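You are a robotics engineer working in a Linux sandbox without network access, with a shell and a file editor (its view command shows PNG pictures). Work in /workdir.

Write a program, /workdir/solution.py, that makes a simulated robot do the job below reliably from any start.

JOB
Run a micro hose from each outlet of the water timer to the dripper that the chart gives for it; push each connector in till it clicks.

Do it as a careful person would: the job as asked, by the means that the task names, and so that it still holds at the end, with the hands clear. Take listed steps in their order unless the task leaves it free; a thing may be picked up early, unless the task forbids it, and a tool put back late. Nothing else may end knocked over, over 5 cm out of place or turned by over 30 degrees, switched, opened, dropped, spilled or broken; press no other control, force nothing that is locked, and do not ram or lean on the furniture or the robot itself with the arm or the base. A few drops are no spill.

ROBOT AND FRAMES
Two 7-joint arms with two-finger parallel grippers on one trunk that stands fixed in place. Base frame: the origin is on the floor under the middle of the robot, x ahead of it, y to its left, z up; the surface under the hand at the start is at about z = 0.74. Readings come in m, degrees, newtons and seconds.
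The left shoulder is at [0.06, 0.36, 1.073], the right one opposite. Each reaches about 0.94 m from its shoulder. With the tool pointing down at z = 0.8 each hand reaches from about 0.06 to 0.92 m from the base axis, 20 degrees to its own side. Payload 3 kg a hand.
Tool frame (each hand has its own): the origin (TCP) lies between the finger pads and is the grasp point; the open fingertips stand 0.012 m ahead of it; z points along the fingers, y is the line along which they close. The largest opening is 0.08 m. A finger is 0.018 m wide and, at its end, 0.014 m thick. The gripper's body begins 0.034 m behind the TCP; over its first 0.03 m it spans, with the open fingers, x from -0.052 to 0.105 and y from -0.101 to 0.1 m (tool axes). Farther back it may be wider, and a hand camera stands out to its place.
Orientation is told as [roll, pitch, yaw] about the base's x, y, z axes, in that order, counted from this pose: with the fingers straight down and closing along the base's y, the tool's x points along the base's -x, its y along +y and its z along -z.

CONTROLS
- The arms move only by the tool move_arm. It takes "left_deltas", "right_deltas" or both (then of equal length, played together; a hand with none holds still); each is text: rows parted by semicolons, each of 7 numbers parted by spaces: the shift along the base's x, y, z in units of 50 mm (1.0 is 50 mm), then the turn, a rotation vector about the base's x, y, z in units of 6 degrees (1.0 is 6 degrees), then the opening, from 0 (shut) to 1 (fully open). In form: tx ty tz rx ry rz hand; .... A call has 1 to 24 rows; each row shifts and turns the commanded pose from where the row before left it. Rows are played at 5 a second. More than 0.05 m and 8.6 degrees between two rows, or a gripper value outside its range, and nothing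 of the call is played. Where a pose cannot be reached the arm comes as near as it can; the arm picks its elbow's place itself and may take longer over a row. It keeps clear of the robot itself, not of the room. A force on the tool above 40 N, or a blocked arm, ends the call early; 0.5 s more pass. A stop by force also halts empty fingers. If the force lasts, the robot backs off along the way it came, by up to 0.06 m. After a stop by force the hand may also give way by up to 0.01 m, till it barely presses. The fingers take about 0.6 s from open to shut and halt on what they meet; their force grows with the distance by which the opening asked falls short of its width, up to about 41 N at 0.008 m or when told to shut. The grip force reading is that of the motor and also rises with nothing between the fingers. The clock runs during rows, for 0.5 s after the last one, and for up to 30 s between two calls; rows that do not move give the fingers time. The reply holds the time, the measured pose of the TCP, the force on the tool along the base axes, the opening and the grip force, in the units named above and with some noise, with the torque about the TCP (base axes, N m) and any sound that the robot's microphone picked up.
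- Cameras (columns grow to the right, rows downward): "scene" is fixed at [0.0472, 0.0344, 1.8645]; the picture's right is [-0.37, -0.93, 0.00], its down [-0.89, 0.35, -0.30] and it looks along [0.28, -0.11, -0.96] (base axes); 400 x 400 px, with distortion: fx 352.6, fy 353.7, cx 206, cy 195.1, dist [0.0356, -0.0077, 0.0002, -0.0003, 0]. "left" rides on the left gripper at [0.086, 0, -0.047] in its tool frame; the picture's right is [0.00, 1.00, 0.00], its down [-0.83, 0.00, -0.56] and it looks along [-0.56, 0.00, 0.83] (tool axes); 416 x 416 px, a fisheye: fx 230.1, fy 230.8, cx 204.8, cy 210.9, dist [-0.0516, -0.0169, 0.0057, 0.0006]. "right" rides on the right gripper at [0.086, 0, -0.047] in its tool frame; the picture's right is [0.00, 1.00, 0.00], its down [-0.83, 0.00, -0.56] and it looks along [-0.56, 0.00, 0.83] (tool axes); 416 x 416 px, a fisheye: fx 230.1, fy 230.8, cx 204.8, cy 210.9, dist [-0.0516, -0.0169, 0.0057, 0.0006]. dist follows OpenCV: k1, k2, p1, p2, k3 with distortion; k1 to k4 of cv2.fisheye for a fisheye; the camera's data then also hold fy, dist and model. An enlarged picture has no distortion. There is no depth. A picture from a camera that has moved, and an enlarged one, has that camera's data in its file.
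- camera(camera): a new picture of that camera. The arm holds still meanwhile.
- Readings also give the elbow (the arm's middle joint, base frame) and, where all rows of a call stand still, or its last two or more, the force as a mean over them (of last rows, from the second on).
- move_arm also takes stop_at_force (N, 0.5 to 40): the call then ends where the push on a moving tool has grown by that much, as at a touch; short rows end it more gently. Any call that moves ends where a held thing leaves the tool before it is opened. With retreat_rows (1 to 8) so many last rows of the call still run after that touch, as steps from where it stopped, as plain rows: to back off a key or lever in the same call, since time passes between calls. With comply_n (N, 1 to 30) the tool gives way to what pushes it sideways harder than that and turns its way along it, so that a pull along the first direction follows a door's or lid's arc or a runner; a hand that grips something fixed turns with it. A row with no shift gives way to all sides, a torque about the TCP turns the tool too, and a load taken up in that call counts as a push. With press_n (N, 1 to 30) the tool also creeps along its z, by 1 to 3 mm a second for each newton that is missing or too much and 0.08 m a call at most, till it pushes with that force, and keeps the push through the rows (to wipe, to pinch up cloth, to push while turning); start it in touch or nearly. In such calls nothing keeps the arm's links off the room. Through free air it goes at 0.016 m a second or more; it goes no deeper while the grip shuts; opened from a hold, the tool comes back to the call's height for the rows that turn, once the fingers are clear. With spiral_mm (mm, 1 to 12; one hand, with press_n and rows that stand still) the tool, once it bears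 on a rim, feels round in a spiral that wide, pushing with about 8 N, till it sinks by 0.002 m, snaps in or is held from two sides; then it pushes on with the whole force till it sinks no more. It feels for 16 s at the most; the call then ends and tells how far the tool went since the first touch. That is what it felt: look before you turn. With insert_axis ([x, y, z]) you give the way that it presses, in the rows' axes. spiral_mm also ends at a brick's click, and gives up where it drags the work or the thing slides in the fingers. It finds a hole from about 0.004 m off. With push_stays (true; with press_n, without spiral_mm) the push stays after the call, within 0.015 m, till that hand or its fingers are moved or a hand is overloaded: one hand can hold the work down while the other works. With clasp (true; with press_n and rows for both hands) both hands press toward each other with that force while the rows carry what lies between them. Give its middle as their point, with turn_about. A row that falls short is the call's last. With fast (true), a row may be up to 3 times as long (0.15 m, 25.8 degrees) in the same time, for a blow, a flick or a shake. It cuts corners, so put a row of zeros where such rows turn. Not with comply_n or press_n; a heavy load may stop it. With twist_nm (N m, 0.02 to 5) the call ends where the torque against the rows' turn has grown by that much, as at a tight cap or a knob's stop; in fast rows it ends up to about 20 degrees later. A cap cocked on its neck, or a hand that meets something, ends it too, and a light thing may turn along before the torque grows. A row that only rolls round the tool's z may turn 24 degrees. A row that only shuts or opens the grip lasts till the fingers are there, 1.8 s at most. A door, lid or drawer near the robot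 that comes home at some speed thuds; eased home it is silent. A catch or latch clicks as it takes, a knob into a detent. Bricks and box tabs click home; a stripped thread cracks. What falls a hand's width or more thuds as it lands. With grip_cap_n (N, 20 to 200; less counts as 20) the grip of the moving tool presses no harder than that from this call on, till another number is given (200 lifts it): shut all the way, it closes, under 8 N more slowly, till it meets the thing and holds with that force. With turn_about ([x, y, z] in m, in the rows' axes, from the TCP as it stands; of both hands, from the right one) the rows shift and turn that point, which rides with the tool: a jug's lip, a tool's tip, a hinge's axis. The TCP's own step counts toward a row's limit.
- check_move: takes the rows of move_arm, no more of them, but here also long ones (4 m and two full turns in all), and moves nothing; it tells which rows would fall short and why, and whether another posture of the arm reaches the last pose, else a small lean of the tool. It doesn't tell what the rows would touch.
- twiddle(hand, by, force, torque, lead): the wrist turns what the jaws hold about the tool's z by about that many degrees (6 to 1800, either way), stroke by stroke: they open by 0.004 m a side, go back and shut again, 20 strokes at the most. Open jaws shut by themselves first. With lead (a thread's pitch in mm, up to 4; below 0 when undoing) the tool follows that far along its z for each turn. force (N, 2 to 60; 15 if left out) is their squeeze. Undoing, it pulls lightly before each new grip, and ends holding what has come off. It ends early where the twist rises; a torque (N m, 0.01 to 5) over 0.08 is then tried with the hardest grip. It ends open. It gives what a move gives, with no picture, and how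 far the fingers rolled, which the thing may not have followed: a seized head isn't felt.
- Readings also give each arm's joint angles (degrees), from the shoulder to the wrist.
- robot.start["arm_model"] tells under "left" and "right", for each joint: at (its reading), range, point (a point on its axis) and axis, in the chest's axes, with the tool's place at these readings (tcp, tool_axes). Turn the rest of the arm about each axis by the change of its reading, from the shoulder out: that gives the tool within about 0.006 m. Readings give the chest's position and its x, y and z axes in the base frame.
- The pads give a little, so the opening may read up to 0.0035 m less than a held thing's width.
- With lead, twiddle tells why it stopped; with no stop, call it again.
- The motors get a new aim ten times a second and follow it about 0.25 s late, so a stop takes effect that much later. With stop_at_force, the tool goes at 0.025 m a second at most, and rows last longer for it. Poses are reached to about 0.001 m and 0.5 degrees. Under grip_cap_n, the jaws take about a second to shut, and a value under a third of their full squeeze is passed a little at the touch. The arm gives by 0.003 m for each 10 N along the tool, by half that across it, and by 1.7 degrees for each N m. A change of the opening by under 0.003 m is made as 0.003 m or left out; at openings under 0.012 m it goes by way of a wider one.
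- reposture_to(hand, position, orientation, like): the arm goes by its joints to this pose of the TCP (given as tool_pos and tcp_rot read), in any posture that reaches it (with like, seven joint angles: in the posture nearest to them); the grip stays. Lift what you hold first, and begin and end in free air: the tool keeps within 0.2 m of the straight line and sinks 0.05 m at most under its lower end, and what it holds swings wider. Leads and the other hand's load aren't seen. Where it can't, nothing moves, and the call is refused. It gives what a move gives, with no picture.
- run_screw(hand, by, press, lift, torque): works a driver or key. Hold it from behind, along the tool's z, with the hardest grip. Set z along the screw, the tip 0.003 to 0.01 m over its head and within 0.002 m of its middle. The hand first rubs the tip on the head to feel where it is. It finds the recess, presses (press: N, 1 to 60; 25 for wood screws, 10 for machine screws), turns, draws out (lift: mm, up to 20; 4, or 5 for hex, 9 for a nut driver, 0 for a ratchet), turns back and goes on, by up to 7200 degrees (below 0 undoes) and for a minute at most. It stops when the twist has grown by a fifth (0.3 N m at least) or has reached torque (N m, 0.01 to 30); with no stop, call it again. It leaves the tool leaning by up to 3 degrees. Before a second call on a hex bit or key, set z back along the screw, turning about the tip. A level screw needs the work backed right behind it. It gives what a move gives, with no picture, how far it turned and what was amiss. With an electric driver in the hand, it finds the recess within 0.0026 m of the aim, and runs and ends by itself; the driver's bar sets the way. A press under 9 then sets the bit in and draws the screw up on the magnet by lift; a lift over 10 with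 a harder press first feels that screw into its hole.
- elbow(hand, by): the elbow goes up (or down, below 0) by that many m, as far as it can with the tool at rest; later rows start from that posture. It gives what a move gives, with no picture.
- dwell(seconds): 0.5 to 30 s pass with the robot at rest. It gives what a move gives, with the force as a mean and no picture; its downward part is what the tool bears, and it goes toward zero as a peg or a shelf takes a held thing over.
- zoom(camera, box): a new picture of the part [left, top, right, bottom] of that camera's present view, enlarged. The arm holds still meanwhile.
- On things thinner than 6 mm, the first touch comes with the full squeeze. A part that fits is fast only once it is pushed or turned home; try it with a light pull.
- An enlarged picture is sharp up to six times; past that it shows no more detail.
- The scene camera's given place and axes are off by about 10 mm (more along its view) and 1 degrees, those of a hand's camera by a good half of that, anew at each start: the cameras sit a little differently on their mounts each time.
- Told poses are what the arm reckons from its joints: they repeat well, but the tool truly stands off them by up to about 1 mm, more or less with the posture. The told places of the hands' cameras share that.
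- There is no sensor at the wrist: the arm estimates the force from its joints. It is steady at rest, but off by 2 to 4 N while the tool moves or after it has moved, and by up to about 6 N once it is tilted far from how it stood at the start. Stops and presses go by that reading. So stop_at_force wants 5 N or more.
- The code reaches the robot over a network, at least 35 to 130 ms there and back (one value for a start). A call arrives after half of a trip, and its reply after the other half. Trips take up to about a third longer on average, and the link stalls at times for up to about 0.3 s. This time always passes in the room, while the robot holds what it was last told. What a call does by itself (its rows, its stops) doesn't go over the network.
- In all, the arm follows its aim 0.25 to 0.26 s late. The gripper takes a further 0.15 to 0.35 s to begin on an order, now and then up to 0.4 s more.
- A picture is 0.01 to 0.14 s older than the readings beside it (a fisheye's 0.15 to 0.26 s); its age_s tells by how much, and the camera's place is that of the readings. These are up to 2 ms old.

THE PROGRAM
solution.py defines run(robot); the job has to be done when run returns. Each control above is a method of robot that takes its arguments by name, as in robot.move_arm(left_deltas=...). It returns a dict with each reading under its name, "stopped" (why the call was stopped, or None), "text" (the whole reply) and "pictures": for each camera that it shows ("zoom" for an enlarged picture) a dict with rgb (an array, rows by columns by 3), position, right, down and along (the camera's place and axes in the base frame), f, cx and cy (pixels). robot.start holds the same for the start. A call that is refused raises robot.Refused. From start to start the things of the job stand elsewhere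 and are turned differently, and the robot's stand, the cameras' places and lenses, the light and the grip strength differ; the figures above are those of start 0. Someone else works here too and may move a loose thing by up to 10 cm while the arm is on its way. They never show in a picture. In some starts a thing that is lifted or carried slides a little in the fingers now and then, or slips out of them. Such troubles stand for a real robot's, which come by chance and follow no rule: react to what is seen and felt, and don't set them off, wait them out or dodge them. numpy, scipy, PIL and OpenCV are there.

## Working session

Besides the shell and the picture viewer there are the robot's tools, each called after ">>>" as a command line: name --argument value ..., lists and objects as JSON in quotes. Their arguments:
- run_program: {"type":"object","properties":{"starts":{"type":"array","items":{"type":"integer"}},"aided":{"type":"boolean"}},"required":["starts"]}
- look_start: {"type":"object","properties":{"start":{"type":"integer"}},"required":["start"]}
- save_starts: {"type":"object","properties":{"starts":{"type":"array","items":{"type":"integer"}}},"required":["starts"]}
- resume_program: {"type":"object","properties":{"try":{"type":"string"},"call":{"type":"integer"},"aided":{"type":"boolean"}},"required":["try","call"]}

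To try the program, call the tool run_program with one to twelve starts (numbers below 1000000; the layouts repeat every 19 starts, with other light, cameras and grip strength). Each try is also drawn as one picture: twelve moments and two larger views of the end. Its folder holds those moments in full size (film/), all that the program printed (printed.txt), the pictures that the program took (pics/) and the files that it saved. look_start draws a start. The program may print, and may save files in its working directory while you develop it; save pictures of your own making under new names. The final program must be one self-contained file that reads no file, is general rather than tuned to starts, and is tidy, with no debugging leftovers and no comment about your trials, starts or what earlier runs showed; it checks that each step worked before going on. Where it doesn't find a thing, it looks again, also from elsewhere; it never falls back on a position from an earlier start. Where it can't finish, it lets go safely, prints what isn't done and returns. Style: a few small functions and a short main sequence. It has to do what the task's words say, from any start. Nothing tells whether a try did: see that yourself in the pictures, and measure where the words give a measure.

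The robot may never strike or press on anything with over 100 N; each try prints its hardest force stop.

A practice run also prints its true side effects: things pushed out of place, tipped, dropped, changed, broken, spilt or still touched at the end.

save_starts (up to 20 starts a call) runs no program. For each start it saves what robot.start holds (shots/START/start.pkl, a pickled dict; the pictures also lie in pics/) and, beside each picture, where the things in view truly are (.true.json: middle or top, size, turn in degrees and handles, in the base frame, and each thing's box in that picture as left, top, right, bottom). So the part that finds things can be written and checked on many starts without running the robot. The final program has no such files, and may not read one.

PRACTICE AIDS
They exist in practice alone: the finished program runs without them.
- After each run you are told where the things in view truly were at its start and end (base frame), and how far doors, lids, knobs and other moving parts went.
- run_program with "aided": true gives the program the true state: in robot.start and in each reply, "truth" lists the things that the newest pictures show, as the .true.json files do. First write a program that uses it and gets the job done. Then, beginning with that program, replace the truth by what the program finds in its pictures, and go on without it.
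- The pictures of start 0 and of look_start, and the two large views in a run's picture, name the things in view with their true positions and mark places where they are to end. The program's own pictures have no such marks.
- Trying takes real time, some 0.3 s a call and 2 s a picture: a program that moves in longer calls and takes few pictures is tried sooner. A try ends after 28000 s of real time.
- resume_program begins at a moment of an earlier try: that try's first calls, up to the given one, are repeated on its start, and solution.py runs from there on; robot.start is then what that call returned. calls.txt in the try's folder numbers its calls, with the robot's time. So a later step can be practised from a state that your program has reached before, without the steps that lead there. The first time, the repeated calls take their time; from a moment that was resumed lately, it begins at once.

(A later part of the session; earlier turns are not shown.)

```bash
cd /workdir; cat src/h_hands.py src/i_job.py src/x_dev.py
```

```text
# ---------------------------------------------------------------- taking and plugging
def box_points(xs, ys, zs):
    return np.array(list(product(*[np.linspace(a, b, int((b - a) / 0.012) + 2) for a, b in (xs, ys, zs)])))


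HAND_POINTS = np.vstack([box_points((-0.009, 0.009), (-0.03, 0.03), (-0.034, 0.008)),
                         box_points((-0.021, 0.021), (-0.103, 0.103), (-0.1, -0.034)),
                         box_points((-0.051, -0.029), (-0.016, 0.016), (-0.08, -0.045)),
                         box_points((0.02, 0.106), (-0.018, 0.018), (-0.083, -0.047)),
                         box_points((-0.055, 0.055), (-0.055, 0.055), (-0.26, -0.1))])
GRIP_OPEN, GIVE = 0.028, 0.00033
RANDOM = np.random.default_rng(0)
GRIPPED = Connector(np.array([0.0074, 0.0, 0.0194]), unit([1, 0, 1]))


def fits(bench, pose):
    """Whether the hand, in that pose, stays off the fixed things."""
    position, yaw, lean = pose
    return bench.free(position + HAND_POINTS @ attitude(yaw, lean).T).all()


def clutter(scene, pose, radius):
    """How much of the room for the fingertips, beside a thing of that radius, is taken up (0..1)."""
    position, yaw, _ = pose
    aside = radius + np.arange(0.005, 0.022, 0.003)
    spots = np.array(list(product(np.arange(-0.012, 0.0121, 0.003), [*aside, *-aside], [-0.011])))
    return scene.shows(NOT_WOOD, position + spots @ turn(UP, yaw).T).mean()


def grip_pose(arm, bench, connector, lean=None):
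    """The pose that takes a connector by the back of its barrel, slanting from its hose's side."""
    yaw, lean = heading(-connector.way), lean or max(-45.5, -45 - pitch(connector.way))
    position = connector.front - attitude(yaw, lean) @ GRIPPED.front
    return arm.posed(at_height(position, max(position[2], bench.table + 0.016)), yaw, lean)


def sink_to(arm, pose):
    """Come down to the pose, feeling for things under the hand."""
    arm.must(raised(pose, 0.016), step=0.015, rest=0)
    arm.move(pose, step=0.008, stop_at_force=10)
    if arm.pose[0][2] > pose[0][2] + 0.003:
        raise Blocked("something lies under the hand")


def refit(arm, guess, margin):
    """Look closely at a connector that lies about."""
    picture = arm.look(guess.at(-0.007), margin)
    connector, pin, barrel = fit_connector(picture, guess, 0.009)
    log('refit', picture.index, connector, '%.2f %.2f' % (pin, barrel), 'moved', (connector.front - guess.front) * 1000)  # dev
    if pin + barrel < 0.8:
        raise Unseen("the connector is not as it was seen")
    return connector


def take(arm, bench, connector):
    """Grip a connector, looking at it again on the way down."""
    position, yaw, lean = pose = grip_pose(arm, bench, connector)
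    overhead = position + 0.11 * UP, yaw, -10
    arm.rise()
    arm.travel((at_height(position, 1.05), yaw, -10), overhead, raised(pose, 0.06), pose, opening=GRIP_OPEN)
    arm.must(overhead)
    connector = refit(arm, connector, 0.04)
    _, _, lean = pose = grip_pose(arm, bench, connector)
    if not fits(bench, pose) or pitch(connector.way) > 8:
        raise Blocked("the connector lies badly")
    arm.must(raised(pose, 0.06), raised(pose, 0.03), step=0.015)
    connector = refit(arm, connector, 0.032)
    sink_to(arm, grip_pose(arm, bench, connector, lean))
    position = grip_pose(arm, bench, refit(arm, connector, 0.028), lean)[0]
    if dist(position, arm.pose[0]) > 0.002:
        arm.move((position, *arm.pose[1:]), step=0.008, stop_at_force=10)
    arm.grip(0)


def slant(held):
    """The lean of the hand that makes the held connector's pin point down."""
    return np.degrees(np.arctan2(held.way[0], held.way[2]))


def holds(arm):
    return 0.0105 < arm.read("grip_width") < 0.0165


def measure_held(arm):
    """Lift the gripped connector a little and see, against the table, where it is in the tool's frame."""
    position, yaw, lean = arm.pose
    arm.must((position + 0.06 * UP, yaw, min(lean, -20)), step=0.015)
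    picture = arm.look(GRIPPED.at(0.002), 0.019, in_tool=True)
    held, pin, barrel = fit_connector(picture, GRIPPED, 0.006, shown=0.008)
    log('held', picture.index, held.at(PIN) * 1000, '%.1f' % slant(held), '%.2f %.2f' % (pin, barrel), arm.read('grip_width'))  # dev
    if pin < 0.5 or not holds(arm) or not 25 < slant(held) < 55:
        raise Trouble("the connector is not held well")
    return held


def follow_held(arm, held):
    """The held connector again, from its pin alone, in case it has slid in the fingers."""
    picture = arm.look(held.at(0.002), 0.019, in_tool=True)
    now, pin, _ = fit_outline(picture, held, 0.005, 0.001, 0.01)
    sight_line = unit(held.front - picture.position)
    shift = now.front - held.front
    log('slid', picture.index, shift @ picture.axes * 1000, '%.2f' % pin, arm.read('grip_width'))  # dev
    shift -= np.clip(shift @ sight_line, -0.005, 0.005) * sight_line
    if pin < 0.4 or not holds(arm) or (held.front + shift) @ held.way < 0.0145:
        raise Trouble("the connector has slid in the fingers")
    return Connector(held.front + shift, held.way)


def plug_pose(held, socket, yaw):
    """The pose that sets the held connector's pin upright on the socket."""
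    lean = min(slant(held), 47)
    return socket - attitude(yaw, lean) @ (held.at(PIN) * [1, 0, 1]), yaw, lean


def hover(arm, bench, held, socket):
    """Go on to just over the socket, with a heading and posture that leave the wrist room for the push."""
    for like in (ELBOW_IN, ELBOW_OUT, None):
        for swing in (0, 12, 24):
            position, yaw, lean = pose = plug_pose(held, socket, bench.yaw + swing * arm.side)
            if arm.can(raised(pose, 0.03), (position - 0.02 * UP, yaw, lean + 2)):
                return arm.must(raised(pose, 0.03), step=0.02)
            log('hover fails', swing, like)  # dev
        if like:
            arm.reposture(arm.pose, like)
    raise Trouble("the socket is out of reach")


def push_in(arm, pose):
    """Feel for the hole under the pin, press the connector home till it clicks, and ease off."""
    arm.must(raised(pose, 0.003), step=0.01)
    clicked = arm.press(10, 3, spiral_mm=4)
    log('sunk', (pose[0] - arm.pose[0]) * 1000, '%.1f' % (arm.pose[2] - pose[2]), clicked)  # dev
    for _ in range(3):
        if not clicked and 0.002 < pose[0][2] - arm.pose[0][2] < PIN + 0.003:
            clicked = arm.press(30, 6)
            log('pushed', (pose[0] - arm.pose[0]) * 1000, '%.1f' % (arm.pose[2] - pose[2]), clicked, arm.read('force'))  # dev
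    arm.move(raised(arm.pose, GIVE * max(arm.read("force")[2], 0)), step=0.005)
    log('eased', arm.read('force'))  # dev
    if not clicked:
        arm.look(pose[0] + attitude(*pose[1:]) @ GRIPPED.at(PIN), 0.02)  # dev
        arm.move(raised(arm.pose, 0.03), step=0.005)
        raise Trouble("the connector did not click")


def let_go(arm):
    """Open the fingers a little, draw them back along themselves and stand the hand upright."""
    arm.grip(0.024)
    position, yaw, lean = arm.pose
    arm.move((position - 0.05 * attitude(yaw, lean)[:, 2], yaw, lean), step=0.012, rest=0)
    back = position - 0.08 * towards(yaw)
    arm.move((at_height(back, 0.93), yaw, 15), (at_height(back, 1.05), yaw, 0), step=0.025, rest=0)


def views(arm, bench, lefts):
    """Whole views from over the timer and from over the table's front, at each distance to the arm's side."""
    pictures = []
    arm.rise()
    for left, (back, z, lean) in product(lefts, [(-0.01, 1.12, -20), (-0.2, 1.1, -10)]):
        place = bench.point(back, arm.side * left, z) + RANDOM.uniform(-0.015, 0.015, 3)
        arm.travel(camera_pose(place, bench.yaw, lean), opening=JAW, rest=2)
        pictures.append(arm.look())
    return pictures


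def look_over(arm, bench):
    """The scene on the whole table; the other arm helps and then gets out of the way."""
    pictures = views(arm.other, bench, [0.32])
    arm.other.park()
    pictures += views(arm, bench, [0.32, 0.0])
    log('scene', [p.index for p in pictures])  # dev
    return Scene(pictures, bench)


# ---------------------------------------------------------------- laying a hose out
def clear_place(arm, scene, anchor, radii, wish):
    """A connector as it could lie on bare table, pointing away from the anchor, as near to the wish as may be."""
    bench, options = scene.bench, []
    for radius, angle in product(radii, range(0, 360, 2)):
        place = Connector(at_height(anchor, bench.table + BARREL_R) + radius * towards(angle), towards(angle))
        back, left, _ = bench.local(place.front)
        position, yaw, lean = pose = grip_pose(arm, bench, place)
        if -0.2 < back < 0.2 and -0.15 < arm.side * left < 0.6 and arm.reaches(pose):
            if fits(bench, pose) and fits(bench, (position + 0.012 * towards(bench.yaw), yaw, lean)):
                patch = Grid(at_height(place.at(-0.025), bench.table + 0.004), (0.05, 0.035), 0.004, angle).points
                risk = 2 * scene.shows(NOT_WOOD, patch).mean() + 3 * max(-0.16 - back, 0)
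                options.append((dist(place.front, wish) + risk, place))
    if not options:
        raise Trouble("no clear place on the table")
    return min(options, key=lambda option: option[0])[1]


def pinch_poses(arm, scene, connector, line, place):
    """Where to pinch a hose from above, as near to its connector as there is room, and where to set it down."""
    bench, options = scene.bench, []
    line = np.vstack([connector.at([0, -0.01, -0.02]), line[1:]])
    for i, flip in product(range(1, 36), (0, 180)):
        way, behind = unit(line[i - 1] - line[i + 1]), dist(line[1:i + 1], line[:i]).sum()
        radius, lowest = (BARREL_R, 0.016) if i < 4 else (HOSE_R, 0.0135)
        up = arm.posed(at_height(line[i], max(line[i][2], bench.table + lowest)), heading(way) + flip, 0)
        down = arm.posed(place.at(-behind) + (0.008 + 0.3 * behind) * UP, heading(place.way) + flip, 0)
        if abs(way[2]) < 0.7 and all(fits(bench, pose) and arm.reaches(pose) for pose in (up, down)):
            awkward = abs(up[1] - down[1]) + abs(arm.twist(*up[:2]))
            options.append((10 * clutter(scene, up, radius) + 4 * behind + awkward / 900, up, down))
    if not options:
        raise Trouble("a hose lies out of reach")
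    return min(options, key=lambda option: option[0])[1:]


def lay_out(arm, scene, connector, line, place):
    """Pinch a hose and lay its end at the place."""
    up, down = pinch_poses(arm, scene, connector, line, place)
    log('lay_out', scene.bench.local(connector.front), scene.bench.local(up[0]), up[1], '->', scene.bench.local(down[0]), down[1])  # dev
    height = max(up[0][2], down[0][2]) + 0.06
    way = [(at_height(position, height), yaw, 0) for position, yaw, _ in (up, down)]
    arm.rise()
    arm.travel((at_height(up[0], 1.05), *up[1:]), up, *way, down, opening=GRIP_OPEN)
    arm.must(way[0])
    sink_to(arm, up)
    arm.grip(0)
    arm.must(*way, step=0.02)
    sink_to(arm, down)
    arm.grip(GRIP_OPEN)
    arm.rise()


# ---------------------------------------------------------------- the job
def seat(socket):
    """A connector as it sits in the socket."""
    return Connector(socket, -UP)


def tie(scene, connector, socket):
    """The line of a hose from the connector to the socket, and how well the pictures bear it out."""
    return scene.trace(connector, seat(socket)) if dist(connector.front, socket) < HOSE + 0.03 else (None, -1)


def bother(arm, scene, connector):
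    """How hard it is to take a connector where it lies; from 1 on it cannot be done."""
    pose = grip_pose(arm, scene.bench, connector)
    return 8 * clutter(scene, pose, BARREL_R) + (not fits(scene.bench, pose)) + 4 * (not arm.reaches(pose))


def loose_end(arm, scene, plugged):
    """The handiest end of a hose that is not plugged in anywhere, and that hose's line.

    Hoses that lie close before the other arm's shoulder come first, since that arm cannot take them.
    """
    def cost(c):
        crosswise = arm.side * scene.bench.local(c.front)[1] < 0.15
        backward = arm.side * c.way[1] < -0.5
        log('end', scene.bench.local(c.front), c.way, '%.2f' % bother(arm, scene, c))  # dev
        return max(bother(arm, scene, c), 0.3) + 0.6 * crosswise * np.sign(c.front[0] - 0.335) + 3 * backward + c.front[0]

    for connector in sorted(scene.loose_connectors(), key=cost):
        line, score = scene.trace(connector)
        log('traced', scene.bench.local(connector.front), scene.bench.local(line[-1]), '%.2f' % score)  # dev
        if score > 0.3 and all(tie(scene, connector, socket)[1] < score for socket in plugged):
            return connector, line
    raise Trouble("no loose hose is in view")


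def tail_end(arm, scene, source, others):
    """The free end of the hose that is plugged into the source, and that hose's line."""
    ties = [(c, *tie(scene, c, source)) for c in scene.loose_connectors()]
    log('ties', *['%s %.2f' % (scene.bench.local(c.front), s) for c, _, s in ties if s > -1])  # dev
    for connector, line, score in sorted(ties, key=lambda t: -t[2])[:1]:
        if score > 0.25 and all(tie(scene, connector, other)[1] < score for other in others):
            return connector, line
    raise Trouble("the free end of a hose is not in view")


def fetch(arm, scene, connector, line, anchor, radii):
    """Grip the connector. One that lies badly is laid out at a distance from the anchor, for the next attempt."""
    try:
        if bother(arm, scene, connector) >= 1:
            raise Blocked("there is no room to take the connector")
        take(arm, scene.bench, connector)
    except Blocked as e:
        log('blocked', e)  # dev
        lay_out(arm, scene, connector, line, clear_place(arm, scene, anchor, radii, connector.front))
        raise


def deliver(arm, bench, way, socket):
    """Carry the gripped connector along the way and plug it into the socket; if that fails, put it back."""
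    home = arm.pose
    try:
        held = measure_held(arm)
        arm.must(*way, step=0.025)
        peek('near')  # dev
        hover(arm, bench, held, socket)
        push_in(arm, plug_pose(follow_held(arm, held), socket, arm.pose[1]))
    except Trouble:
        if holds(arm):
            arm.rise(0.95)
            arm.move((at_height(home[0], 0.95), *home[1:]), raised(home, 0.025), step=0.025)
            arm.move(raised(home, 0.003), step=0.008, stop_at_force=10)
        raise
    let_go(arm)
    peek('plugged')  # dev


def plug_first_end(arm, bench, socket, plugged):
    """Let a loose hose hang from the hand, trail its far end onto clear table and plug the held end in."""
    scene = look_over(arm, bench)
    connector, line = loose_end(arm, scene, plugged)
    wish = socket + 0.27 * towards(bench.yaw + arm.side * (155 - 270 * abs(bench.local(socket)[1])))
    tail = clear_place(arm, scene, socket, [0.27], wish)
    log('tail to', bench.local(tail.front))  # dev
    fetch(arm, scene, connector, line, line[-1], [0.37, 0.41, 0.45, 0.5])
    position, yaw, _ = arm.pose
    back, left, _ = bench.local(position)
    out = bench.yaw + 30 * arm.side
    over = tail.front - 0.05 * towards(out)
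    deliver(arm, bench, [(at_height(position, 0.95), yaw, -30), (bench.point(max(back, -0.14), left, 1.15), yaw, 0),
                         (at_height(over, 1.15), out, 0), (at_height(over, 1.06), out, 0),
                         (at_height(socket + 0.06 * tail.way, 0.93), bench.yaw, 20)], socket)


def plug_second_end(arm, bench, source, socket, others):
    """Plug the free end of the hose that comes from the source into the socket."""
    scene = look_over(arm, bench)
    connector, line = tail_end(arm, scene, source, others)
    fetch(arm, scene, connector, line, source, [0.26])
    position, yaw, _ = arm.pose
    inward = at_height(source + 0.18 * unit(at_height(position - source, 0)), 0.99)
    before = at_height(source - 0.15 * towards(bench.yaw), 1.0)
    deliver(arm, bench, [(inward, yaw, -10), (before, bench.yaw, 0),
                         (at_height(socket - 0.06 * towards(bench.yaw), 0.92), bench.yaw, 20)], socket)
    bench.outlets_in_use = True


def insist(step, arm, *arguments):
    """Repeat a step till it has worked."""
    for _ in range(6):
        try:
            return step(arm, *arguments)
        except Trouble as trouble:
            last = trouble
            print(SECTION[0], trouble)  # dev
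            log('TROUBLE', trouble); peek('trouble')  # dev
            arm.grip(GRIP_OPEN)
            arm.park()
    raise last


import pickle, time
np.set_printoptions(precision=4, suppress=True, linewidth=200)
LOG, PICS = [], []
def log(*a):
    LOG.append(' '.join(str(x) for x in a))
_look = Arm.look
def _look2(self, *a, **k):
    p = _look(self, *a, **k); d = dict(p.data); d.update(fix=self.fix.copy(), tag=self.hand[0]+' %.0f' % self.readings['time_s'], pose=self.frame, hand=self.hand, opening=self.opening); PICS.append(d); p.index = len(PICS)-1
    return p
Arm.look = _look2
_call = Arm.call
NCALL=[0]
def _call2(self, control, **k):
    r = _call(self, control, **k); h = self.hand
    if 'time_s' in r:
        extra = [l for l in r['text'].split('\n') if not l.startswith(('left_', 'right_', 'chest', 'time_s', 'left joints', 'right joints', 'stops so far'))]
        log('   ', control[:4], h[0], r['time_s'], r[h+'_tool_pos'], r[h+'_tcp_rot'], 'F', r[h+'_force'], 'w', r[h+'_grip_width'], 'q', [int(round(v)) for v in r[h+'_joint angles']], extra or '')
    return r
Arm.call = _call2
def scene(robot, box=None):
    r = robot.camera(camera='scene') if box is None else robot.zoom(camera='scene', box=[float(v) for v in box])
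    d = dict(list(r['pictures'].values())[0]); d['tag'] = 'scene'; PICS.append(d)
def dump(**extra):
    pickle.dump(PICS, open('out.pkl', 'wb')); open('log.txt', 'w').write('\n'.join(LOG)+'\n'); pickle.dump(extra, open('extra.pkl', 'wb'))

ROBOT=[]
PEEK=[True]
def peek(tag, b=None):
    if not PEEK[0]: return
    r=ROBOT[0]; d=dict(r.zoom(camera='scene', box=BOX)['pictures']['zoom']); d['tag']='S '+tag; PICS.append(d); log('peek',len(PICS)-1,tag)
BOX=[30.,30.,370.,370.]
ARMS=[]; WATCH=[False]
def watch(arm,bench,tag):
    if not WATCH[0]: return
    o=ARMS[arm.side>0]
    if tag=='over': o.place_camera(bench.point(-0.15,-arm.side*0.3,1.0),arm.side*75,45)
    o.look(); PICS[-1]['tag']+=' '+tag
    if tag=='near': o.park()
SECTION=['']
def section(s): SECTION[0]=s; log('===',s)
```

```bash
cd /workdir; cat src/f_scene.py src/g_fit.py
```

```text
# ---------------------------------------------------------------- hoses and connectors
HOSE_LIKE, BARREL_LIKE, BRASS_LIKE, NOT_WOOD = range(4)
BENDS = np.array(list(product((-1, 0, 1), repeat=3)))
BENDS = np.vstack([0.09 * BENDS, 0.25 * unit(BENDS[BENDS.any(1)])])


def ramp(value, low, high):
    return np.clip((value - low) / (high - low), 0, 1)


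def evidence(picture, bench):
    """Four maps of a whole view: hose, grey barrel, brass, anything but bare wood; nan where the room is hidden."""
    logs = np.log(picture.rgb.astype(np.float32) / 255 + 0.03)
    rgb, seen = picture.sample(Grid(bench.point(-0.13, 0, bench.table), (0.08, 0.5), 0.005, bench.yaw).points)
    red, green, blue = np.moveaxis(logs - np.log(np.median(rgb[seen], 0) + 0.03), -1, 0)
    wide, leaf = np.ones((15, 15), np.uint8), 2 * green - red - blue
    dark = cv2.morphologyEx(logs.max(-1), cv2.MORPH_BLACKHAT, wide)
    cool = cv2.GaussianBlur(blue - red, (0, 0), 0.8)
    pale_ground = ramp(red + dark, -0.6, -0.3)
    on_light = ramp(cv2.GaussianBlur(dark, (0, 0), 0.8), 0.2, 0.8) * np.maximum(pale_ground, ramp(cool, -0.5, -0.2))
    on_brown = ramp(cv2.morphologyEx(cool, cv2.MORPH_TOPHAT, wide), 0.15, 0.5) * ramp(red, -0.5, -0.9) * ramp(cool, -0.1, 0.2)
    hose = np.maximum(on_light, on_brown) * ramp(cv2.GaussianBlur(leaf, (0, 0), 0.8), 0.85, 0.45)
    barrel = ramp(blue - red, 0.15, 0.4) * ramp(blue, -0.4, 0.0) * ramp(leaf, 0.4, 0.2)
    brass = ramp(green - blue, 0.15, 0.4) * ramp(red, -0.7, -0.3)
    other = np.max([ramp(dark, 0.45, 0.75), ramp(blue - red, 0.2, 0.4), brass, ramp(red, -0.8, -1.1)], 0)
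    maps = np.stack([hose, barrel, brass, other])
    x, y = np.meshgrid(*((np.arange(len(logs))[:, None] - picture.middle) / picture.focal).T)
    maps[:, (np.hypot(x, y) > 0.95) | (y > 0.58) | (y > 0.27) & (abs(x) > 0.28)] = np.nan
    return maps


@dataclass
class Connector:
    """A connector: the middle of its barrel's front face, and the way its pin points."""
    front: np.ndarray
    way: np.ndarray

    def at(self, along):
        return self.front + np.multiply.outer(along, self.way)


class Scene:
    """What several whole views, taken from different places, tell about points in space."""

    def __init__(self, pictures, bench):
        self.bench, self.views = bench, [(p, evidence(p, bench)) for p in pictures]

    def shows(self, kind, points):
        """How well all views that see the points agree on that kind of thing there (0..1)."""
        values = np.array([ndimage.map_coordinates(maps[kind], np.moveaxis(p.project(points), -1, 0)[::-1],
                                                   order=1, cval=np.nan) for p, maps in self.views])
        count = np.isfinite(values).sum(0)
        if kind == BRASS_LIKE:
            return np.nan_to_num(values).max(0)
        ranked = np.sort(np.nan_to_num(values, nan=1.0), 0)
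        if kind == NOT_WOOD:
            return ranked[0]
        least = np.where(count > 3, (ranked[0] + ranked[1]) / 2, ranked[0])
        return (least + np.nansum(values, 0) / np.maximum(count, 1)) / 2 * (count > 1)

    def likeness(self, fronts, ways):
        """How much it looks like a connector with its hose, for each front and way."""
        def part(kind, alongs, aside=0.0):
            points = fronts + aside * unit(np.cross(UP, ways)) + np.multiply.outer(alongs, ways)
            return self.shows(kind, points).mean(0)

        barrel = part(BARREL_LIKE, [-0.004, -0.013, -0.022])
        beside = part(BARREL_LIKE, [-0.013], 0.012) + part(BARREL_LIKE, [-0.013], -0.012)
        return barrel * (1 - beside / 2) * (part(BRASS_LIKE, [0.004, 0.007]) + part(HOSE_LIKE, [-0.033, -0.04])) / 2

    def connector_at(self, point):
        """The best fitting connector near the point, and its likeness."""
        ways = unit([towards(a) + slope * UP for a in range(0, 360, 15) for slope in (-0.6, 0, 0.6)])
        fronts, rng = point + 0.013 * ways, np.random.default_rng(0)
        for spread in (1.0, 0.7, 0.4, 0.2):
            best = np.argsort(-self.likeness(fronts, ways))[:6]
            noise = spread * rng.normal(size=(2, 300, 3)) * (np.arange(300) >= 6)[:, None]
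            middles = np.tile(fronts[best] - 0.013 * ways[best], (50, 1)) + 0.003 * noise[0]
            ways = unit(np.tile(ways[best], (50, 1)) + 0.2 * noise[1])
            fronts = middles + 0.013 * ways
        likeness = self.likeness(fronts, ways)
        best = np.argsort(-likeness)[:20]
        return Connector(fronts[best].mean(0), unit(ways[best].mean(0))), likeness.max()

    def loose_connectors(self):
        """The connectors that lie or hang about, outside the sockets."""
        level = Grid(self.bench.point(-0.02, 0, self.bench.table), (0.24, 0.68), 0.005, self.bench.yaw).points
        points = level + np.multiply.outer(np.arange(0.008, 0.09, 0.008), UP)[:, None, None]
        grey = ndimage.uniform_filter(self.shows(BARREL_LIKE, points), (1, 3, 3))
        seeds = points[(grey > 0.35) & (grey == ndimage.maximum_filter(grey, (7, 3, 3)))]
        taken = [socket + 0.013 * UP for socket in (*self.bench.outlets, *self.bench.drippers)]
        found = []
        for c, likeness in sorted(map(self.connector_at, seeds), key=lambda fit: -fit[1]):
            if likeness > 0.5 and dist(taken, c.at(-0.013)).min() > 0.013:
                taken.append(c.at(-0.013))
                found.append(c)
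        return found

    def trace(self, connector, goal=None, beam=500):
        """Follow the hose from a connector to the goal, or else to wherever it leads: its line, and how well that fits."""
        step = HOSE / 50
        lines, heads, scores = connector.at([-BARREL])[None], -connector.way[None], np.zeros(1)
        for left in np.arange(49, -1, -1) * step:
            ways = unit(heads[:, None] + BENDS)
            points = (lines[:, -1:] + step * ways).reshape(-1, 3)
            totals = (scores[:, None] - 4 * dist(ways, heads[:, None]) ** 2).ravel() + self.shows(HOSE_LIKE, points)
            totals -= 500 * np.maximum(self.bench.table + 0.002 - points[:, 2], 0)
            if goal is not None:
                totals -= 200 * np.maximum(dist(points, goal.at(-BARREL - min(left, 0.015))) - max(left - 0.01, 0.005), 0)
            order = np.argsort(-totals)[:12 * beam]
            cells = np.round(np.hstack([points[order] / 0.003, ways.reshape(-1, 3)[order] / 0.3])).astype(np.int64)
            keep = order[np.sort(np.unique(cells @ 1000 ** np.arange(6), return_index=True)[1])[:beam]]
            lines = np.concatenate([lines[keep // len(BENDS)], points[keep, None]], 1)
            heads, scores = ways.reshape(-1, 3)[keep], totals[keep]
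        if goal is None:
            scores += 10 * self.likeness(lines[:, -1] + BARREL * heads, heads) - 10
        return lines[scores.argmax()], scores.max() / 50


# ---------------------------------------------------------------- a connector from close by
PIN_SHAPE = [(0.0, PIN_R), (0.009, PIN_R), (PIN, 0.0024)]
BARREL_SHAPE = [(0.0, 0.0065), (-0.001, BARREL_R), (-0.022, BARREL_R), (-BARREL, 0.0044)]


def outline(picture, connector, shape):
    """Evenly spread points of a round part that lie on its outline in the picture."""
    side = unit(np.cross(connector.way, connector.front - picture.position))
    angles = np.radians(np.arange(0, 360, 5))
    circle = np.outer(np.cos(angles), side) + np.outer(np.sin(angles), np.cross(connector.way, side))
    points = np.vstack([connector.at(along) + radius * circle for along, radius in shape])
    hull = cv2.convexHull(picture.project(points).astype(np.float32), returnPoints=False)[:, 0]
    points = points[np.append(hull, hull[0])]
    length = np.append(0, np.cumsum(dist(points[1:], points[:-1])))
    return np.stack([np.interp(np.arange(0, length[-1], 0.0006), length, column) for column in points.T], 1)


def edges(picture, points, reach, brass):
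    """Where the part's edge is found across each outline point: normals, pixels, and whether it is distinct."""
    pixels = picture.project(points)
    normals = unit((np.roll(pixels, -1, 0) - np.roll(pixels, 1, 0))[:, ::-1] * [1, -1])
    span = int(reach * picture.focal[0] / dist(points[0], picture.position)) + 7
    across = (pixels[:, None] + np.arange(-span, span + 1)[:, None] * normals[:, None]).astype(np.float32)
    rgb = cv2.remap(cv2.GaussianBlur(picture.rgb.astype(np.float32), (0, 0), 0.8), across[..., 0], across[..., 1],
                    cv2.INTER_LINEAR, borderMode=cv2.BORDER_REPLICATE)
    warm = (rgb[..., 0] + rgb[..., 1]) / 2 if not brass else rgb[..., :2].min(-1)
    warm = (warm - rgb[..., 2]) / (warm + rgb[..., 2] + 20)
    inner, outer = warm[:, 3:-7], warm[:, 7:-3]
    step = (inner - outer) * ramp(inner, 0.3, 0.5) if brass else 2 * (outer - inner) * ramp(inner, 0.15, 0.05)
    rows, best = np.arange(len(points))[:, None], step.argmax(1) + 5
    near = rgb[rows, best[:, None] + np.arange(-4, 5)]
    change = near[:, :1] - near[:, -1:]
    inside = np.clip(((near - near[:, -1:]) * change).sum(-1) / ((change ** 2).sum(-1) + 1e-6), 0, 1).sum(1)
    return normals, pixels + normals * (best - span + inside - 4.5)[:, None], step.max(1) > 0.14


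def covers(picture, points, others):
    hull = picture.project(points).astype(np.float32)
    return np.array([cv2.pointPolygonTest(hull, tuple(p), True) > -3 for p in picture.project(others)])


def matches(picture, c, reach, shown):
    """The connector's visible outline points, whether each is on the pin, and the edges found across them."""
    pin, barrel = outline(picture, c, PIN_SHAPE), outline(picture, c, BARREL_SHAPE)
    points, on_pin = np.vstack([pin, barrel]) - c.front, np.arange(len(pin) + len(barrel)) < len(pin)
    facing = c.way @ (picture.position - c.front) > 0
    visible = np.concatenate([facing | ~covers(picture, barrel, pin), ~covers(picture, pin, barrel)])
    found = map(np.concatenate, zip(edges(picture, pin, reach, brass=True), edges(picture, barrel, reach, brass=False)))
    return [part[visible & (points @ c.way > -shown)] for part in (points, on_pin, *found)]


def fit_outline(pictures, c, reach, shown, swing):
    """Move a connector till its outline lies on the pictures' edges; also gives how well its pin and barrel match."""
    for reach in np.geomspace(reach, 0.0006, 7):
        found = [matches(picture, c, reach, shown) for picture in pictures]
        _, on_pin, _, _, distinct = map(np.concatenate, zip(*found))

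        def misses(x):
            shift, spin = c.front + x[:3], Rotation.from_rotvec(x[3:])
            return np.concatenate([((p.project(shift + spin.apply(points)) - pixels) * normals).sum(1)
                                   * dist(c.front, p.position) / p.focal[0]
                                   for p, (points, _, normals, pixels, _) in zip(pictures, found)])

        def errors(x):
            return np.concatenate([misses(x)[distinct] / (0.2 * reach), x[:3] / 0.004, x[3:] / swing])

        x = least_squares(errors, np.zeros(6), loss="cauchy", x_scale=[0.001] * 3 + [0.05] * 3, max_nfev=8).x
        match = distinct / (1 + (misses(x) / 0.0003) ** 2)
        c = Connector(c.front + x[:3], Rotation.from_rotvec(x[3:]).apply(c.way))
    return c, match[on_pin].mean(), match[~on_pin].mean()


def fit_connector(pictures, guess, reach, shown=BARREL):
    """The best fit from the guess, and from the guess tipped towards and away from the camera."""
    view = unit(pictures[0].position - guess.front)
    starts = [Connector(guess.front, unit(guess.way + tip * view)) for tip in (0, 0.3, -0.3)]
    return max((fit_outline(pictures, c, reach, shown, 0.2) for c in starts), key=lambda fit: fit[1] + fit[2])
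```

```bash
cd /workdir; cat src/c_sockets.py src/d_survey.py src/e_chart.py
```

```text
# ---------------------------------------------------------------- sockets
def hue_sat_val(rgb):
    return np.moveaxis(cv2.cvtColor(np.ascontiguousarray(rgb, np.float32), cv2.COLOR_RGB2HSV), -1, 0)


def find_timer(picture):
    """Middle and heading (towards the drippers) of the long blue-green body, or None."""
    grid = Grid([0.55, 0, TABLE + 0.033], (0.4, 0.6), 0.002)
    rgb, seen = picture.sample(grid.points)
    hue, sat, val = hue_sat_val(rgb)
    green = seen & (hue > 122) & (hue < 185) & (sat > 0.25) & (val > 0.08)
    green = cv2.morphologyEx(green.astype(np.uint8), cv2.MORPH_CLOSE, np.ones((7, 7), np.uint8))
    for outline in sorted(cv2.findContours(green, cv2.RETR_EXTERNAL, cv2.CHAIN_APPROX_NONE)[0], key=len, reverse=True):
        corners = grid.point(cv2.boxPoints(cv2.minAreaRect(outline))[:, ::-1])
        short, long = sorted(corners[1:3] - corners[:2], key=np.linalg.norm)
        if 0.045 < np.linalg.norm(short) < 0.11 and 0.28 < np.linalg.norm(long) < 0.44:
            return corners.mean(0), heading(short * np.sign(short[0]))
    return None


def ring_scores(picture, grid, dark_top):
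    """For each grid point, how well it is the middle of a dark hole in a light ring: (all round, on average)."""
    rgb, seen = picture.sample(grid.points)
    light = rgb.min(-1)
    n = int(0.007 / grid.step)
    rows, columns = np.mgrid[-n:n + 1, -n:n + 1] * grid.step
    radius, angle = np.hypot(rows, columns), np.arctan2(rows, columns)
    ring, outside = (np.exp(-((radius - r) / 0.0005) ** 2) for r in (0.0041, 0.0062))
    hole = 1 / (1 + np.exp((radius - 0.003) / 0.0002))
    sectors = []
    for a in np.arange(8) * np.pi / 4:
        part = np.exp(6 * np.cos(angle - a))
        on, within, beyond = (cv2.filter2D(light, -1, k * part / (k * part).sum()) for k in (ring, hole, outside))
        sectors.append(on - (np.maximum(within, beyond) if dark_top else within))
    return np.min(sectors, 0) * seen, np.mean(sectors, 0) * seen


def find_hole(picture, guess, reach, dark_top):
    """Pixel of the socket's hole near the guess, or None."""
    grid = Grid(guess, reach + 0.007, 0.0003)
    if not picture.sample(grid.points[::8, ::8])[1].all():
        return None
    weakest, mean = ring_scores(picture, grid, dark_top)
    weakest = weakest * (dist(grid.points, guess) < reach)
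    cell = np.unravel_index(weakest.argmax(), weakest.shape)
    if weakest[cell] < 0.035:
        return None
    near = dist(grid.points, grid.points[cell]) < 0.0015
    weight = np.maximum(mean - 0.7 * mean[near].max(), 0) * near
    return picture.project(grid.point(ndimage.center_of_mass(weight)))


def row_places(row):
    """The six holes of a row (x, y, z, heading of its normal in radians, pitch), from left to right."""
    return row[:3] + np.outer(np.arange(2.5, -3, -1) * row[4], towards(np.degrees(row[3]) + 90))


def find_row(pictures, row, reach, dark_top):
    """Six evenly spaced holes within reach of the guessed row, or None."""
    grid = Grid(row[:3], (reach, reach + 2.8 * row[4]), 0.0005, np.degrees(row[3]))
    score = np.max([ring_scores(p, grid, dark_top)[0] for p in pictures], 0)
    score = np.clip(ndimage.maximum_filter(score, 15), 0, 0.15)[::4, ::4]
    cells = np.indices(score.shape).astype(float)
    best = (0.4, None)
    for swing, scale in product(np.radians(np.arange(-6, 6.1)), np.arange(0.92, 1.09, 0.02)):
        steps = row_places(np.array([0, 0, 0, swing, scale * row[4] / 4 / grid.step]))[:, :2]
        found = np.sort([ndimage.map_coordinates(score, cells + s[:, None, None], order=0) for s in steps], 0)
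        total = ndimage.uniform_filter(found.sum(0) + 3 * found[0], 2)
        cell = np.unravel_index(total.argmax(), total.shape)
        if total[cell] > best[0] and found[1][cell] > 0.02:
            best = total[cell], np.array([*grid.point(4 * np.array(cell)), row[3] + swing, scale * row[4]])
    return best[1]


def sight(picture, rows, reach):
    """Which sockets of the rows (outlets, then drippers) a picture shows, and at which pixels."""
    sockets = np.vstack([row_places(row) for row in rows])
    pixels = [find_hole(picture, s, reach, dark_top=k < 6) for k, s in enumerate(sockets)]
    seen = [k for k, pixel in enumerate(pixels) if pixel is not None]
    return picture, seen, np.reshape([pixels[k] for k in seen], (-1, 2))


def adjust(sightings, rows, fixes):
    """Fit the rows and the hand cameras' offsets, in place, to the sightings; returns the usual miss."""
    usual = np.array([[TABLE + OUTLET_TOP, OUTLET_PITCH], [TABLE + DRIPPER_TOP, DRIPPER_PITCH]])

    def misses(x):
        for part, values in zip([*rows, *fixes], np.split(x, np.cumsum([len(p) for p in [*rows, *fixes]]))):
            part[:] = values
        sockets = np.vstack([row_places(row) for row in rows])
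        return np.vstack([(p.project(sockets[seen]) - pixels) * dist(sockets[seen], p.position)[:, None] / p.focal
                          for p, seen, pixels in sightings]).ravel()

    def errors(x):
        return np.concatenate([misses(x) / 0.0005, *[fix / np.repeat([0.008, 0.015], 3) for fix in fixes],
                               *[(row[2::2] - u) / [0.005, 0.001] for row, u in zip(rows, usual)]])

    fit = least_squares(errors, np.concatenate([*rows, *fixes]), loss="cauchy", x_scale=0.001)
    return np.median(np.abs(misses(fit.x)))


class Bench:
    """The outlets and drippers, and a frame at the outlets' middle: back, left, and the height over the floor."""

    def __init__(self, outlets, drippers):
        self.outlets, self.drippers = outlets, drippers
        self.yaw = heading(outlets[0] - outlets[-1]) - 90
        self.axes = turn(UP, self.yaw)
        self.origin = at_height(outlets.mean(0), 0.0)
        self.table = outlets[0, 2] - OUTLET_TOP
        self.outlets_in_use = False

    def point(self, back, left, z):
        return self.origin + np.stack(np.broadcast_arrays(back, left, z), -1) @ self.axes.T

    def local(self, points):
        return (points - self.origin) @ self.axes

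    def ground(self, points):
        """The height of the fixed things under the points: table, timer, rack, plants and plugged sockets."""
        back, left, _ = np.moveaxis(self.local(points), -1, 0)
        timer = (back > -0.047) & (back < 0.024) & (left > -0.137) & (left < 0.212)
        tabs = (abs(back + 0.011) < 0.016) & (left > -0.162) & (left < 0.237)
        outlets = (abs(back) < 0.012) & (abs(left) < 0.117)
        rack = (back > 0.05) & (abs(left) < 0.31)
        drippers = rack & (back > 0.06) & (abs(left) < 0.24)
        plants, labels = ((back > limit) & (abs(left) < 0.28) for limit in (0.095, 0.15))
        parts = [back > 0.25, labels, plants, drippers, outlets, timer, tabs | rack]
        heights = [0.45, 0.19, 0.13, DRIPPER_TOP + BARREL, OUTLET_TOP + BARREL * self.outlets_in_use, 0.034, 0.014]
        return self.table + np.select(parts, heights)

    def free(self, points):
        return points[..., 2] > self.ground(points) + 0.002


def find_outlets(arm):
    """A first guess of the row of outlets, and the pictures that show it."""
    for place in [(0.5, -0.08, 1.08), (0.62, -0.15, 1.12), (0.42, 0.0, 1.1), (0.5, -0.3, 1.12)]:
        arm.move((np.array(place), 0, 0), rest=2)
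        timer = find_timer(arm.look())
        if timer is None:
            continue
        middle, yaw = timer
        middle = at_height(middle + 0.014 * towards(yaw) - 0.044 * towards(yaw + 90), TABLE + OUTLET_TOP)
        arm.aim_at(middle, 0.28, yaw, -5)
        pictures = [arm.look(middle + left * towards(yaw + 90), 0.085) for left in (0.07, -0.07)]
        row = find_row(pictures, np.array([*middle, np.radians(yaw), OUTLET_PITCH]), 0.05, dark_top=True)
        if row is not None:
            return row, pictures
    raise Trouble("the timer's outlets are not in view")


def calibrate(arm, outlets, sightings, fixes):
    """Look at the outlets from several sides, so that their places and the camera's offset come out together."""
    for swing, lean, distance in [(0, -5, 0.27), (50, 0, 0.25), (0, 25, 0.2), (-50, 0, 0.22), (0, 0, 0.12), (0, 20, 0.12)]:
        yaw = np.degrees(outlets[3])
        middle = outlets[:3] + 0.1 * distance * towards(yaw)
        arm.aim_at(middle, distance, yaw + swing * arm.side, lean)
        sightings.append(sight(arm.look(middle, 0.5 * distance), [outlets], 0.017))
        adjust(sightings, [outlets], fixes)


def view_drippers(arm, row, lean):
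    """Pictures of the drippers in the middle and on the arm's side."""
    pictures = []
    for pair in row_places(row).reshape(3, 2, 3).mean(1)[::-arm.side][1:]:
        arm.aim_at(pair, 0.3, np.degrees(row[3]), lean)
        pictures.append(arm.look(pair, 0.115))
    return pictures


def survey(arms):
    """Measure the bench and the hand cameras; also gives the drippers' colours."""
    fixes, views = [arm.fix for arm in arms], []
    arms[0].park()
    outlets, pictures = find_outlets(arms[1])
    sightings = [sight(p, [outlets], 0.008) for p in pictures]
    adjust(sightings, [outlets], fixes)
    for lean in (0, -12):
        for arm in arms[::-1]:
            calibrate(arm, outlets, sightings, fixes)
            behind = at_height(outlets[:3] + 0.075 * towards(np.degrees(outlets[3])), TABLE + DRIPPER_TOP)
            guess = np.array([*behind, outlets[3], DRIPPER_PITCH])
            views += view_drippers(arm, guess, lean)
            arm.park()
        rows = [outlets, find_row(views, guess, 0.05, dark_top=False)]
        if rows[1] is None:
            continue
        for reach in (0.008, 0.004):
            sightings = [sight(p, rows, reach) for p in {*views, *[s[0] for s in sightings]}]
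            miss = adjust(sightings, rows, fixes)
        log('survey', miss * 1000, sum(len(s[1]) for s in sightings), *rows, *fixes)
        if miss < 0.001 and len({k for s in sightings for k in s[1]}) >= 11:
            bench = Bench(*map(row_places, rows))
            return bench, dripper_colours(views, bench.drippers)
    raise Trouble("the sockets could not be measured")


# ---------------------------------------------------------------- chart
def tint(rgb):
    """Colour without brightness and sheen."""
    low, high = rgb.min(-1, keepdims=True), rgb.max(-1, keepdims=True)
    return (rgb - low) / (1.4 * high - low + 0.01)


def chart_colours(picture, bench):
    """The colours of the six dots at the ends of the chart's lines, from outlet 1 down, or None."""
    left, rise = np.meshgrid(np.arange(0.33, -0.33, -0.001), np.arange(0.18, -0.14, -0.001))
    rgb = picture.sample(bench.point(0.29 + 0.35 * rise, left, TABLE + 0.21 + rise))[0]
    paper = cv2.dilate(cv2.blur(rgb, (3, 3)), np.ones((31, 31), np.uint8)) + 0.02
    colourful = np.ptp(rgb / paper, axis=-1) / ((rgb / paper).max(-1) + 0.02)
    dots = cv2.blur(colourful, (13, 13)) - cv2.blur(colourful, (41, 41))
    grey = cv2.blur(np.log(rgb.mean(-1) + 0.02), (41, 3))
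    lines = np.minimum(np.roll(grey, 7, 0), np.roll(grey, -7, 0)) - grey
    lines = np.roll(ndimage.maximum_filter(lines, (5, 1)), 50, 1)
    best = (0.6, None)
    for spacing in np.arange(24, 44, 0.5):
        rows = np.round(spacing * np.arange(6)).astype(int)
        dot, line = (np.sort([np.roll(score, -row, 0) for row in rows], 0) for score in (dots, lines))
        total = dot.sum(0) * (dot[1] > 0.1) * (line[0] > 0.08)
        row, column = np.unravel_index(total[:-rows[-1]].argmax(), total.shape)
        if total[row, column] > best[0]:
            best = total[row, column], cv2.blur(rgb, (5, 5))[row + rows, column]
    return best[1]


def dripper_colours(pictures, drippers):
    """The colour of each dripper's top."""
    rims = drippers[:, None] + 0.008 * np.array([towards(a) for a in range(0, 360, 30)])
    rgb, seen = (np.concatenate(part, 1) for part in zip(*[p.sample(rims) for p in pictures]))
    return np.array([np.median(c[s], 0) for c, s in zip(rgb, seen)])


def read_chart(arm, bench, colours):
    """For each outlet, the index of its dripper."""
    for left, height in [(0, 1.05), (0.1, 1.08), (-0.1, 1.08), (0, 1.12)]:
        arm.move((bench.point(-0.02, left, height), bench.yaw, 45), rest=2)
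        dots = chart_colours(arm.look(bench.point(0.29, left, 1.0), 0.25), bench)
        if dots is not None:
            unlike = dist(tint(dots)[:, None], tint(colours))
            outlets, drippers = linear_sum_assignment(unlike)
            if unlike[outlets, drippers].max() < 0.4:
                return drippers
    raise Trouble("the chart could not be read")
```

```bash
cd /workdir; ls runs; ls runs/022_start0 | head -30; ls start0/pics; cat lg.sh; cat sheet.py; cat t24.py; cat t25.py; cat dv.py
```

```text
002_start3
003_start3
004_start3
005_start3
006_start11
006_start16
006_start5
006_start8
007_start3
008_start3
009_start3
010_start3
011_start3
012_start3
013_start0
013_start1
013_start11
013_start12
013_start16
013_start8
014_start0
014_start1
014_start11
014_start12
014_start16
014_start8
015_start12
016_start12
017_start12
018_start12
019_start12
020_start0
020_start12
020_start3
021_start11
022_start0
022_start11
022_start16
022_start2
calls.txt
extra.pkl
film
film.png
log.txt
out.pkl
pics
printed.txt
solution.py
000_left.json
000_left.png
000_right.json
000_right.png
000_scene.json
000_scene.png
# usage: lg.sh RUNDIR_GLOB [width] -> log without plain moves
f=$(ls -d runs/$1)/log.txt
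grep -v -E "^    (move|repo).*\] $" $f | sed -E "s/Connector\(front=array\(//; s/\), way=array\(/ /; s/\)\)//; s/the commanded pose.*//; s/  +/ /g" | cut -c1-${2:-230}
import sys,pickle,cv2,numpy as np,glob
run=sorted(glob.glob('runs/*'))[-1] if sys.argv[1]=='last' else glob.glob('runs/%03d_*'%int(sys.argv[1]))[0]
o=pickle.load(open(run+'/out.pkl','rb'))
size=int(sys.argv[2]) if len(sys.argv)>2 else 416
cols=int(sys.argv[3]) if len(sys.argv)>3 else 4
idx=[int(a) for a in sys.argv[4].split(',')] if len(sys.argv)>4 else range(len(o))
ims=[]
for i in idx:
    p=o[i]; im=cv2.resize(p['rgb'][:,:,::-1],(size,size),interpolation=cv2.INTER_CUBIC)
    cv2.putText(im,'%d %s'%(i,p.get('tag','')),(4,16),0,.55,(0,255,255),2); ims.append(im)
while len(ims)%cols: ims.append(ims[0]*0)
cv2.imwrite('v/a.png',np.vstack([np.hstack(ims[k:k+cols]) for k in range(0,len(ims),cols)])); print(run,len(o))
exec(open('dv.py').read())
from multiprocessing import Pool
def scenes(r):
    sec=None; done=[]; out=[]
    for l in open('runs/'+r+'/log.txt'):
        if l.startswith('==='):
            if sec: done=done+[sec]
            sec=l.split()[1]
        if l.startswith('scene'): out.append((r,sec,done,eval(l[6:])))
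    return out
D={}
def one(a):
    r,sec,done,ix=a
    if r not in D: D.clear(); D[r]=load('runs/'+r)
    P,X=D[r]; b=Bench(X['S'][:6],X['S'][6:]); sc=Scene([P[i] for i in ix],b)
    ks=[int(s[1]) for s in done if s[0]=='D' and 'O'+s[1] not in done]; out=[]
    for c in sorted(sc.loose_connectors(),key=lambda c:-c.front[1]):
        line,s=sc.trace(c); t=sorted([(tie(sc,c,b.drippers[k])[1],k) for k in ks])[::-1]
        lk=sc.likeness(c.front[None],c.way[None])[0]
        out.append('(%.2f %.2f%s L%.1f f%.2f'%(*b.local(c.front)[:2],' z%.2f'%c.front[2] if c.front[2]>0.76 else '',lk,s)+''.join(' D%d:%.2f'%(k,v) for v,k in t[:2] if v>0.1)+')')
    return '%s %s %d '%(r[4:],sec,ix[0])+' '.join(out)
if __name__=='__main__':
    S=[]
    for a in sys.argv[1:]:
        r,secs=a.split(':'); seen=set()
        for s in scenes(r):
            if s[1] in secs.split(',') and s[1] not in seen: S.append(s); seen.add(s[1])
    for o in Pool(2).map(one,S,chunksize=1): print(o)
exec(open('dv.py').read())
import re
from multiprocessing import Pool
def one(r):
    P,X=load('runs/'+r); b=Bench(X['S'][:6],X['S'][6:]); L=[l for l in open('runs/'+r+'/log.txt') if l.startswith(('refit','held'))]; out=[]
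    for k,l in enumerate(L):
        if l.startswith('held') and k>=3 and all(x.startswith('refit') for x in L[k-3:k]):
            ids=[int(x.split()[1]) for x in L[k-3:k]]; v=[np.array(re.findall(r'-?\d+\.\d*(?:e-?\d+)?',x),float) for x in L[k-3:k]]
            c1=Connector(v[0][:3],unit(v[0][3:6])); c3=Connector(v[2][:3],unit(v[2][3:6]))
            c,p,q=fit_connector([P[i] for i in ids[:2]],c1,0.009); d,p3,q3=fit_connector([P[i] for i in ids],c,0.003)
            out.append('%s %d pitch %4.0f %4.0f %4.0f | j2 %4.0f z%.1f %.2f %.2f | j3 %4.0f z%.1f %.2f %.2f d%s vs3 %s | slant %s'%(r[4:],ids[0],*[pitch(unit(x[3:6])) for x in v],pitch(c.way),(c.front[2]-b.table)*1e3,p,q,pitch(d.way),(d.front[2]-b.table)*1e3,p3,q3,((d.front-c.front)*1e3).round(1),((c3.front-d.front)*1e3).round(1),l.split(']')[1].split()[0]))
    return '\n'.join(out)
if __name__=='__main__':
    for o in Pool(2).map(one,['022_start0','022_start2','022_start16','020_start12']): print(o)
import pickle,glob,time,sys
for f in sorted(glob.glob('src/[a-w]_*.py')): exec(compile(open(f).read(),f,'exec'))
np.set_printoptions(precision=4,suppress=True,linewidth=200)
def load(r):
    o=pickle.load(open(r+'/out.pkl','rb')); X=pickle.load(open(r+'/extra.pkl','rb'))
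    return [Picture(d,X['fix'][d['hand']] if 'fix' in X and 'hand' in d else d.get('fix',np.zeros(6))) for d in o],X
def bgr(rgb): return np.ascontiguousarray((np.clip(rgb,0,1)*255).astype(np.uint8)[:,:,::-1])
def draw(p,conns=(),lines=(),k=2):
    im=cv2.resize(p.rgb[:,:,::-1],None,fx=k,fy=k,interpolation=cv2.INTER_CUBIC)
    px=lambda q:np.round((p.project(q)+0.5)*k-0.5).astype(np.int32)
    cols=[(0,0,255),(0,255,0),(255,0,0),(0,255,255),(255,0,255),(255,255,0)]
    for i,l in enumerate(lines): cv2.polylines(im,[px(l)],False,cols[i%6],1)
    for i,c in enumerate(conns):
        a,b=px(c.at([-BARREL,PIN])); cv2.line(im,tuple(a),tuple(b),(0,0,255),1); cv2.putText(im,str(i),tuple(b+[3,-3]),0,.45,(255,255,255),1)
    return im
def drawfit(p,c,size=416):
    im=cv2.resize(p.rgb[:,:,::-1],None,fx=2,fy=2,interpolation=cv2.INTER_CUBIC)
    for sh,col in((PIN_SHAPE,(255,0,0)),(BARREL_SHAPE,(0,0,255))):
        for q in (p.project(outline(p,c,sh))+0.5)*2-0.5: cv2.circle(im,tuple(np.round(q*8).astype(int)),12,col,-1,cv2.LINE_AA,3)
    return cv2.resize(im,(size,size),interpolation=cv2.INTER_AREA)
```

View /workdir/start0/pics/000_scene.png

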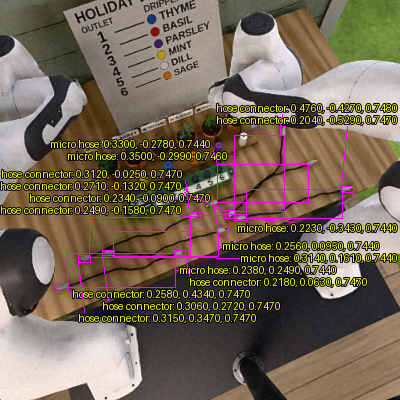

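```bash
cd /workdir; for s in 11 16 2; do echo "#### $s"; cat runs/022_start$s/printed.txt | head -20; done; sh lg.sh 022_start11 200 | tail -22; grep -n "refused" runs/022_start16/log.txt | head -5 | cut -c1-300
```

```text
#### 11
D0 a place is out of the left arm's reach
D0 a place is out of the left arm's reach
D0 a place is out of the left arm's reach
D0 a place is out of the left arm's reach
D0 a place is out of the left arm's reach
D0 a place is out of the left arm's reach
gave up a place is out of the left arm's reach
#### 16
D0 a place is out of the left arm's reach
D1 there is no room to take the connector
D2 no loose hose is in view
D2 no loose hose is in view
D2 a place is out of the left arm's reach
D2 the left hand did not get where it should
D2 no loose hose is in view
D2 no loose hose is in view
gave up no loose hose is in view
#### 2
D0 the connector is not held well
D1 a place is out of the left arm's reach
D1 a place is out of the left arm's reach
D2 no loose hose is in view
D2 there is no room to take the connector
D2 no loose hose is in view
D2 no loose hose is in view
D2 no loose hose is in view
D2 no loose hose is in view
gave up no loose hose is in view
travel [-80, -65, 118, 135, 100, 40, -80]
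refused it found no way there; nothing moved
travel [-35, 50, 65, 135, -100, 45, 40]
refused it found no way there; nothing moved
TROUBLE a place is out of the left arm's reach
peek 39 trouble
travel [10, -10, 10, 130, 0, 55, 0]
refused it found no way there; nothing moved
travel [-80, -65, 118, 135, 100, 40, -80]
refused it found no way there; nothing moved
travel [-35, 50, 65, 135, -100, 45, 40]
refused it found no way there; nothing moved
TROUBLE a place is out of the left arm's reach
peek 44 trouble
travel [10, -10, 10, 130, 0, 55, 0]
refused it found no way there; nothing moved
travel [-80, -65, 118, 135, 100, 40, -80]
refused it found no way there; nothing moved
travel [-35, 50, 65, 135, -100, 45, 40]
refused it found no way there; nothing moved
TROUBLE a place is out of the left arm's reach
peek 49 trouble
41:refused it found no way there; nothing moved
43:refused it found no way there; nothing moved
45:refused it found no way there; nothing moved
393:refused it found no way there; nothing moved
395:refused it found no way there; nothing moved
```

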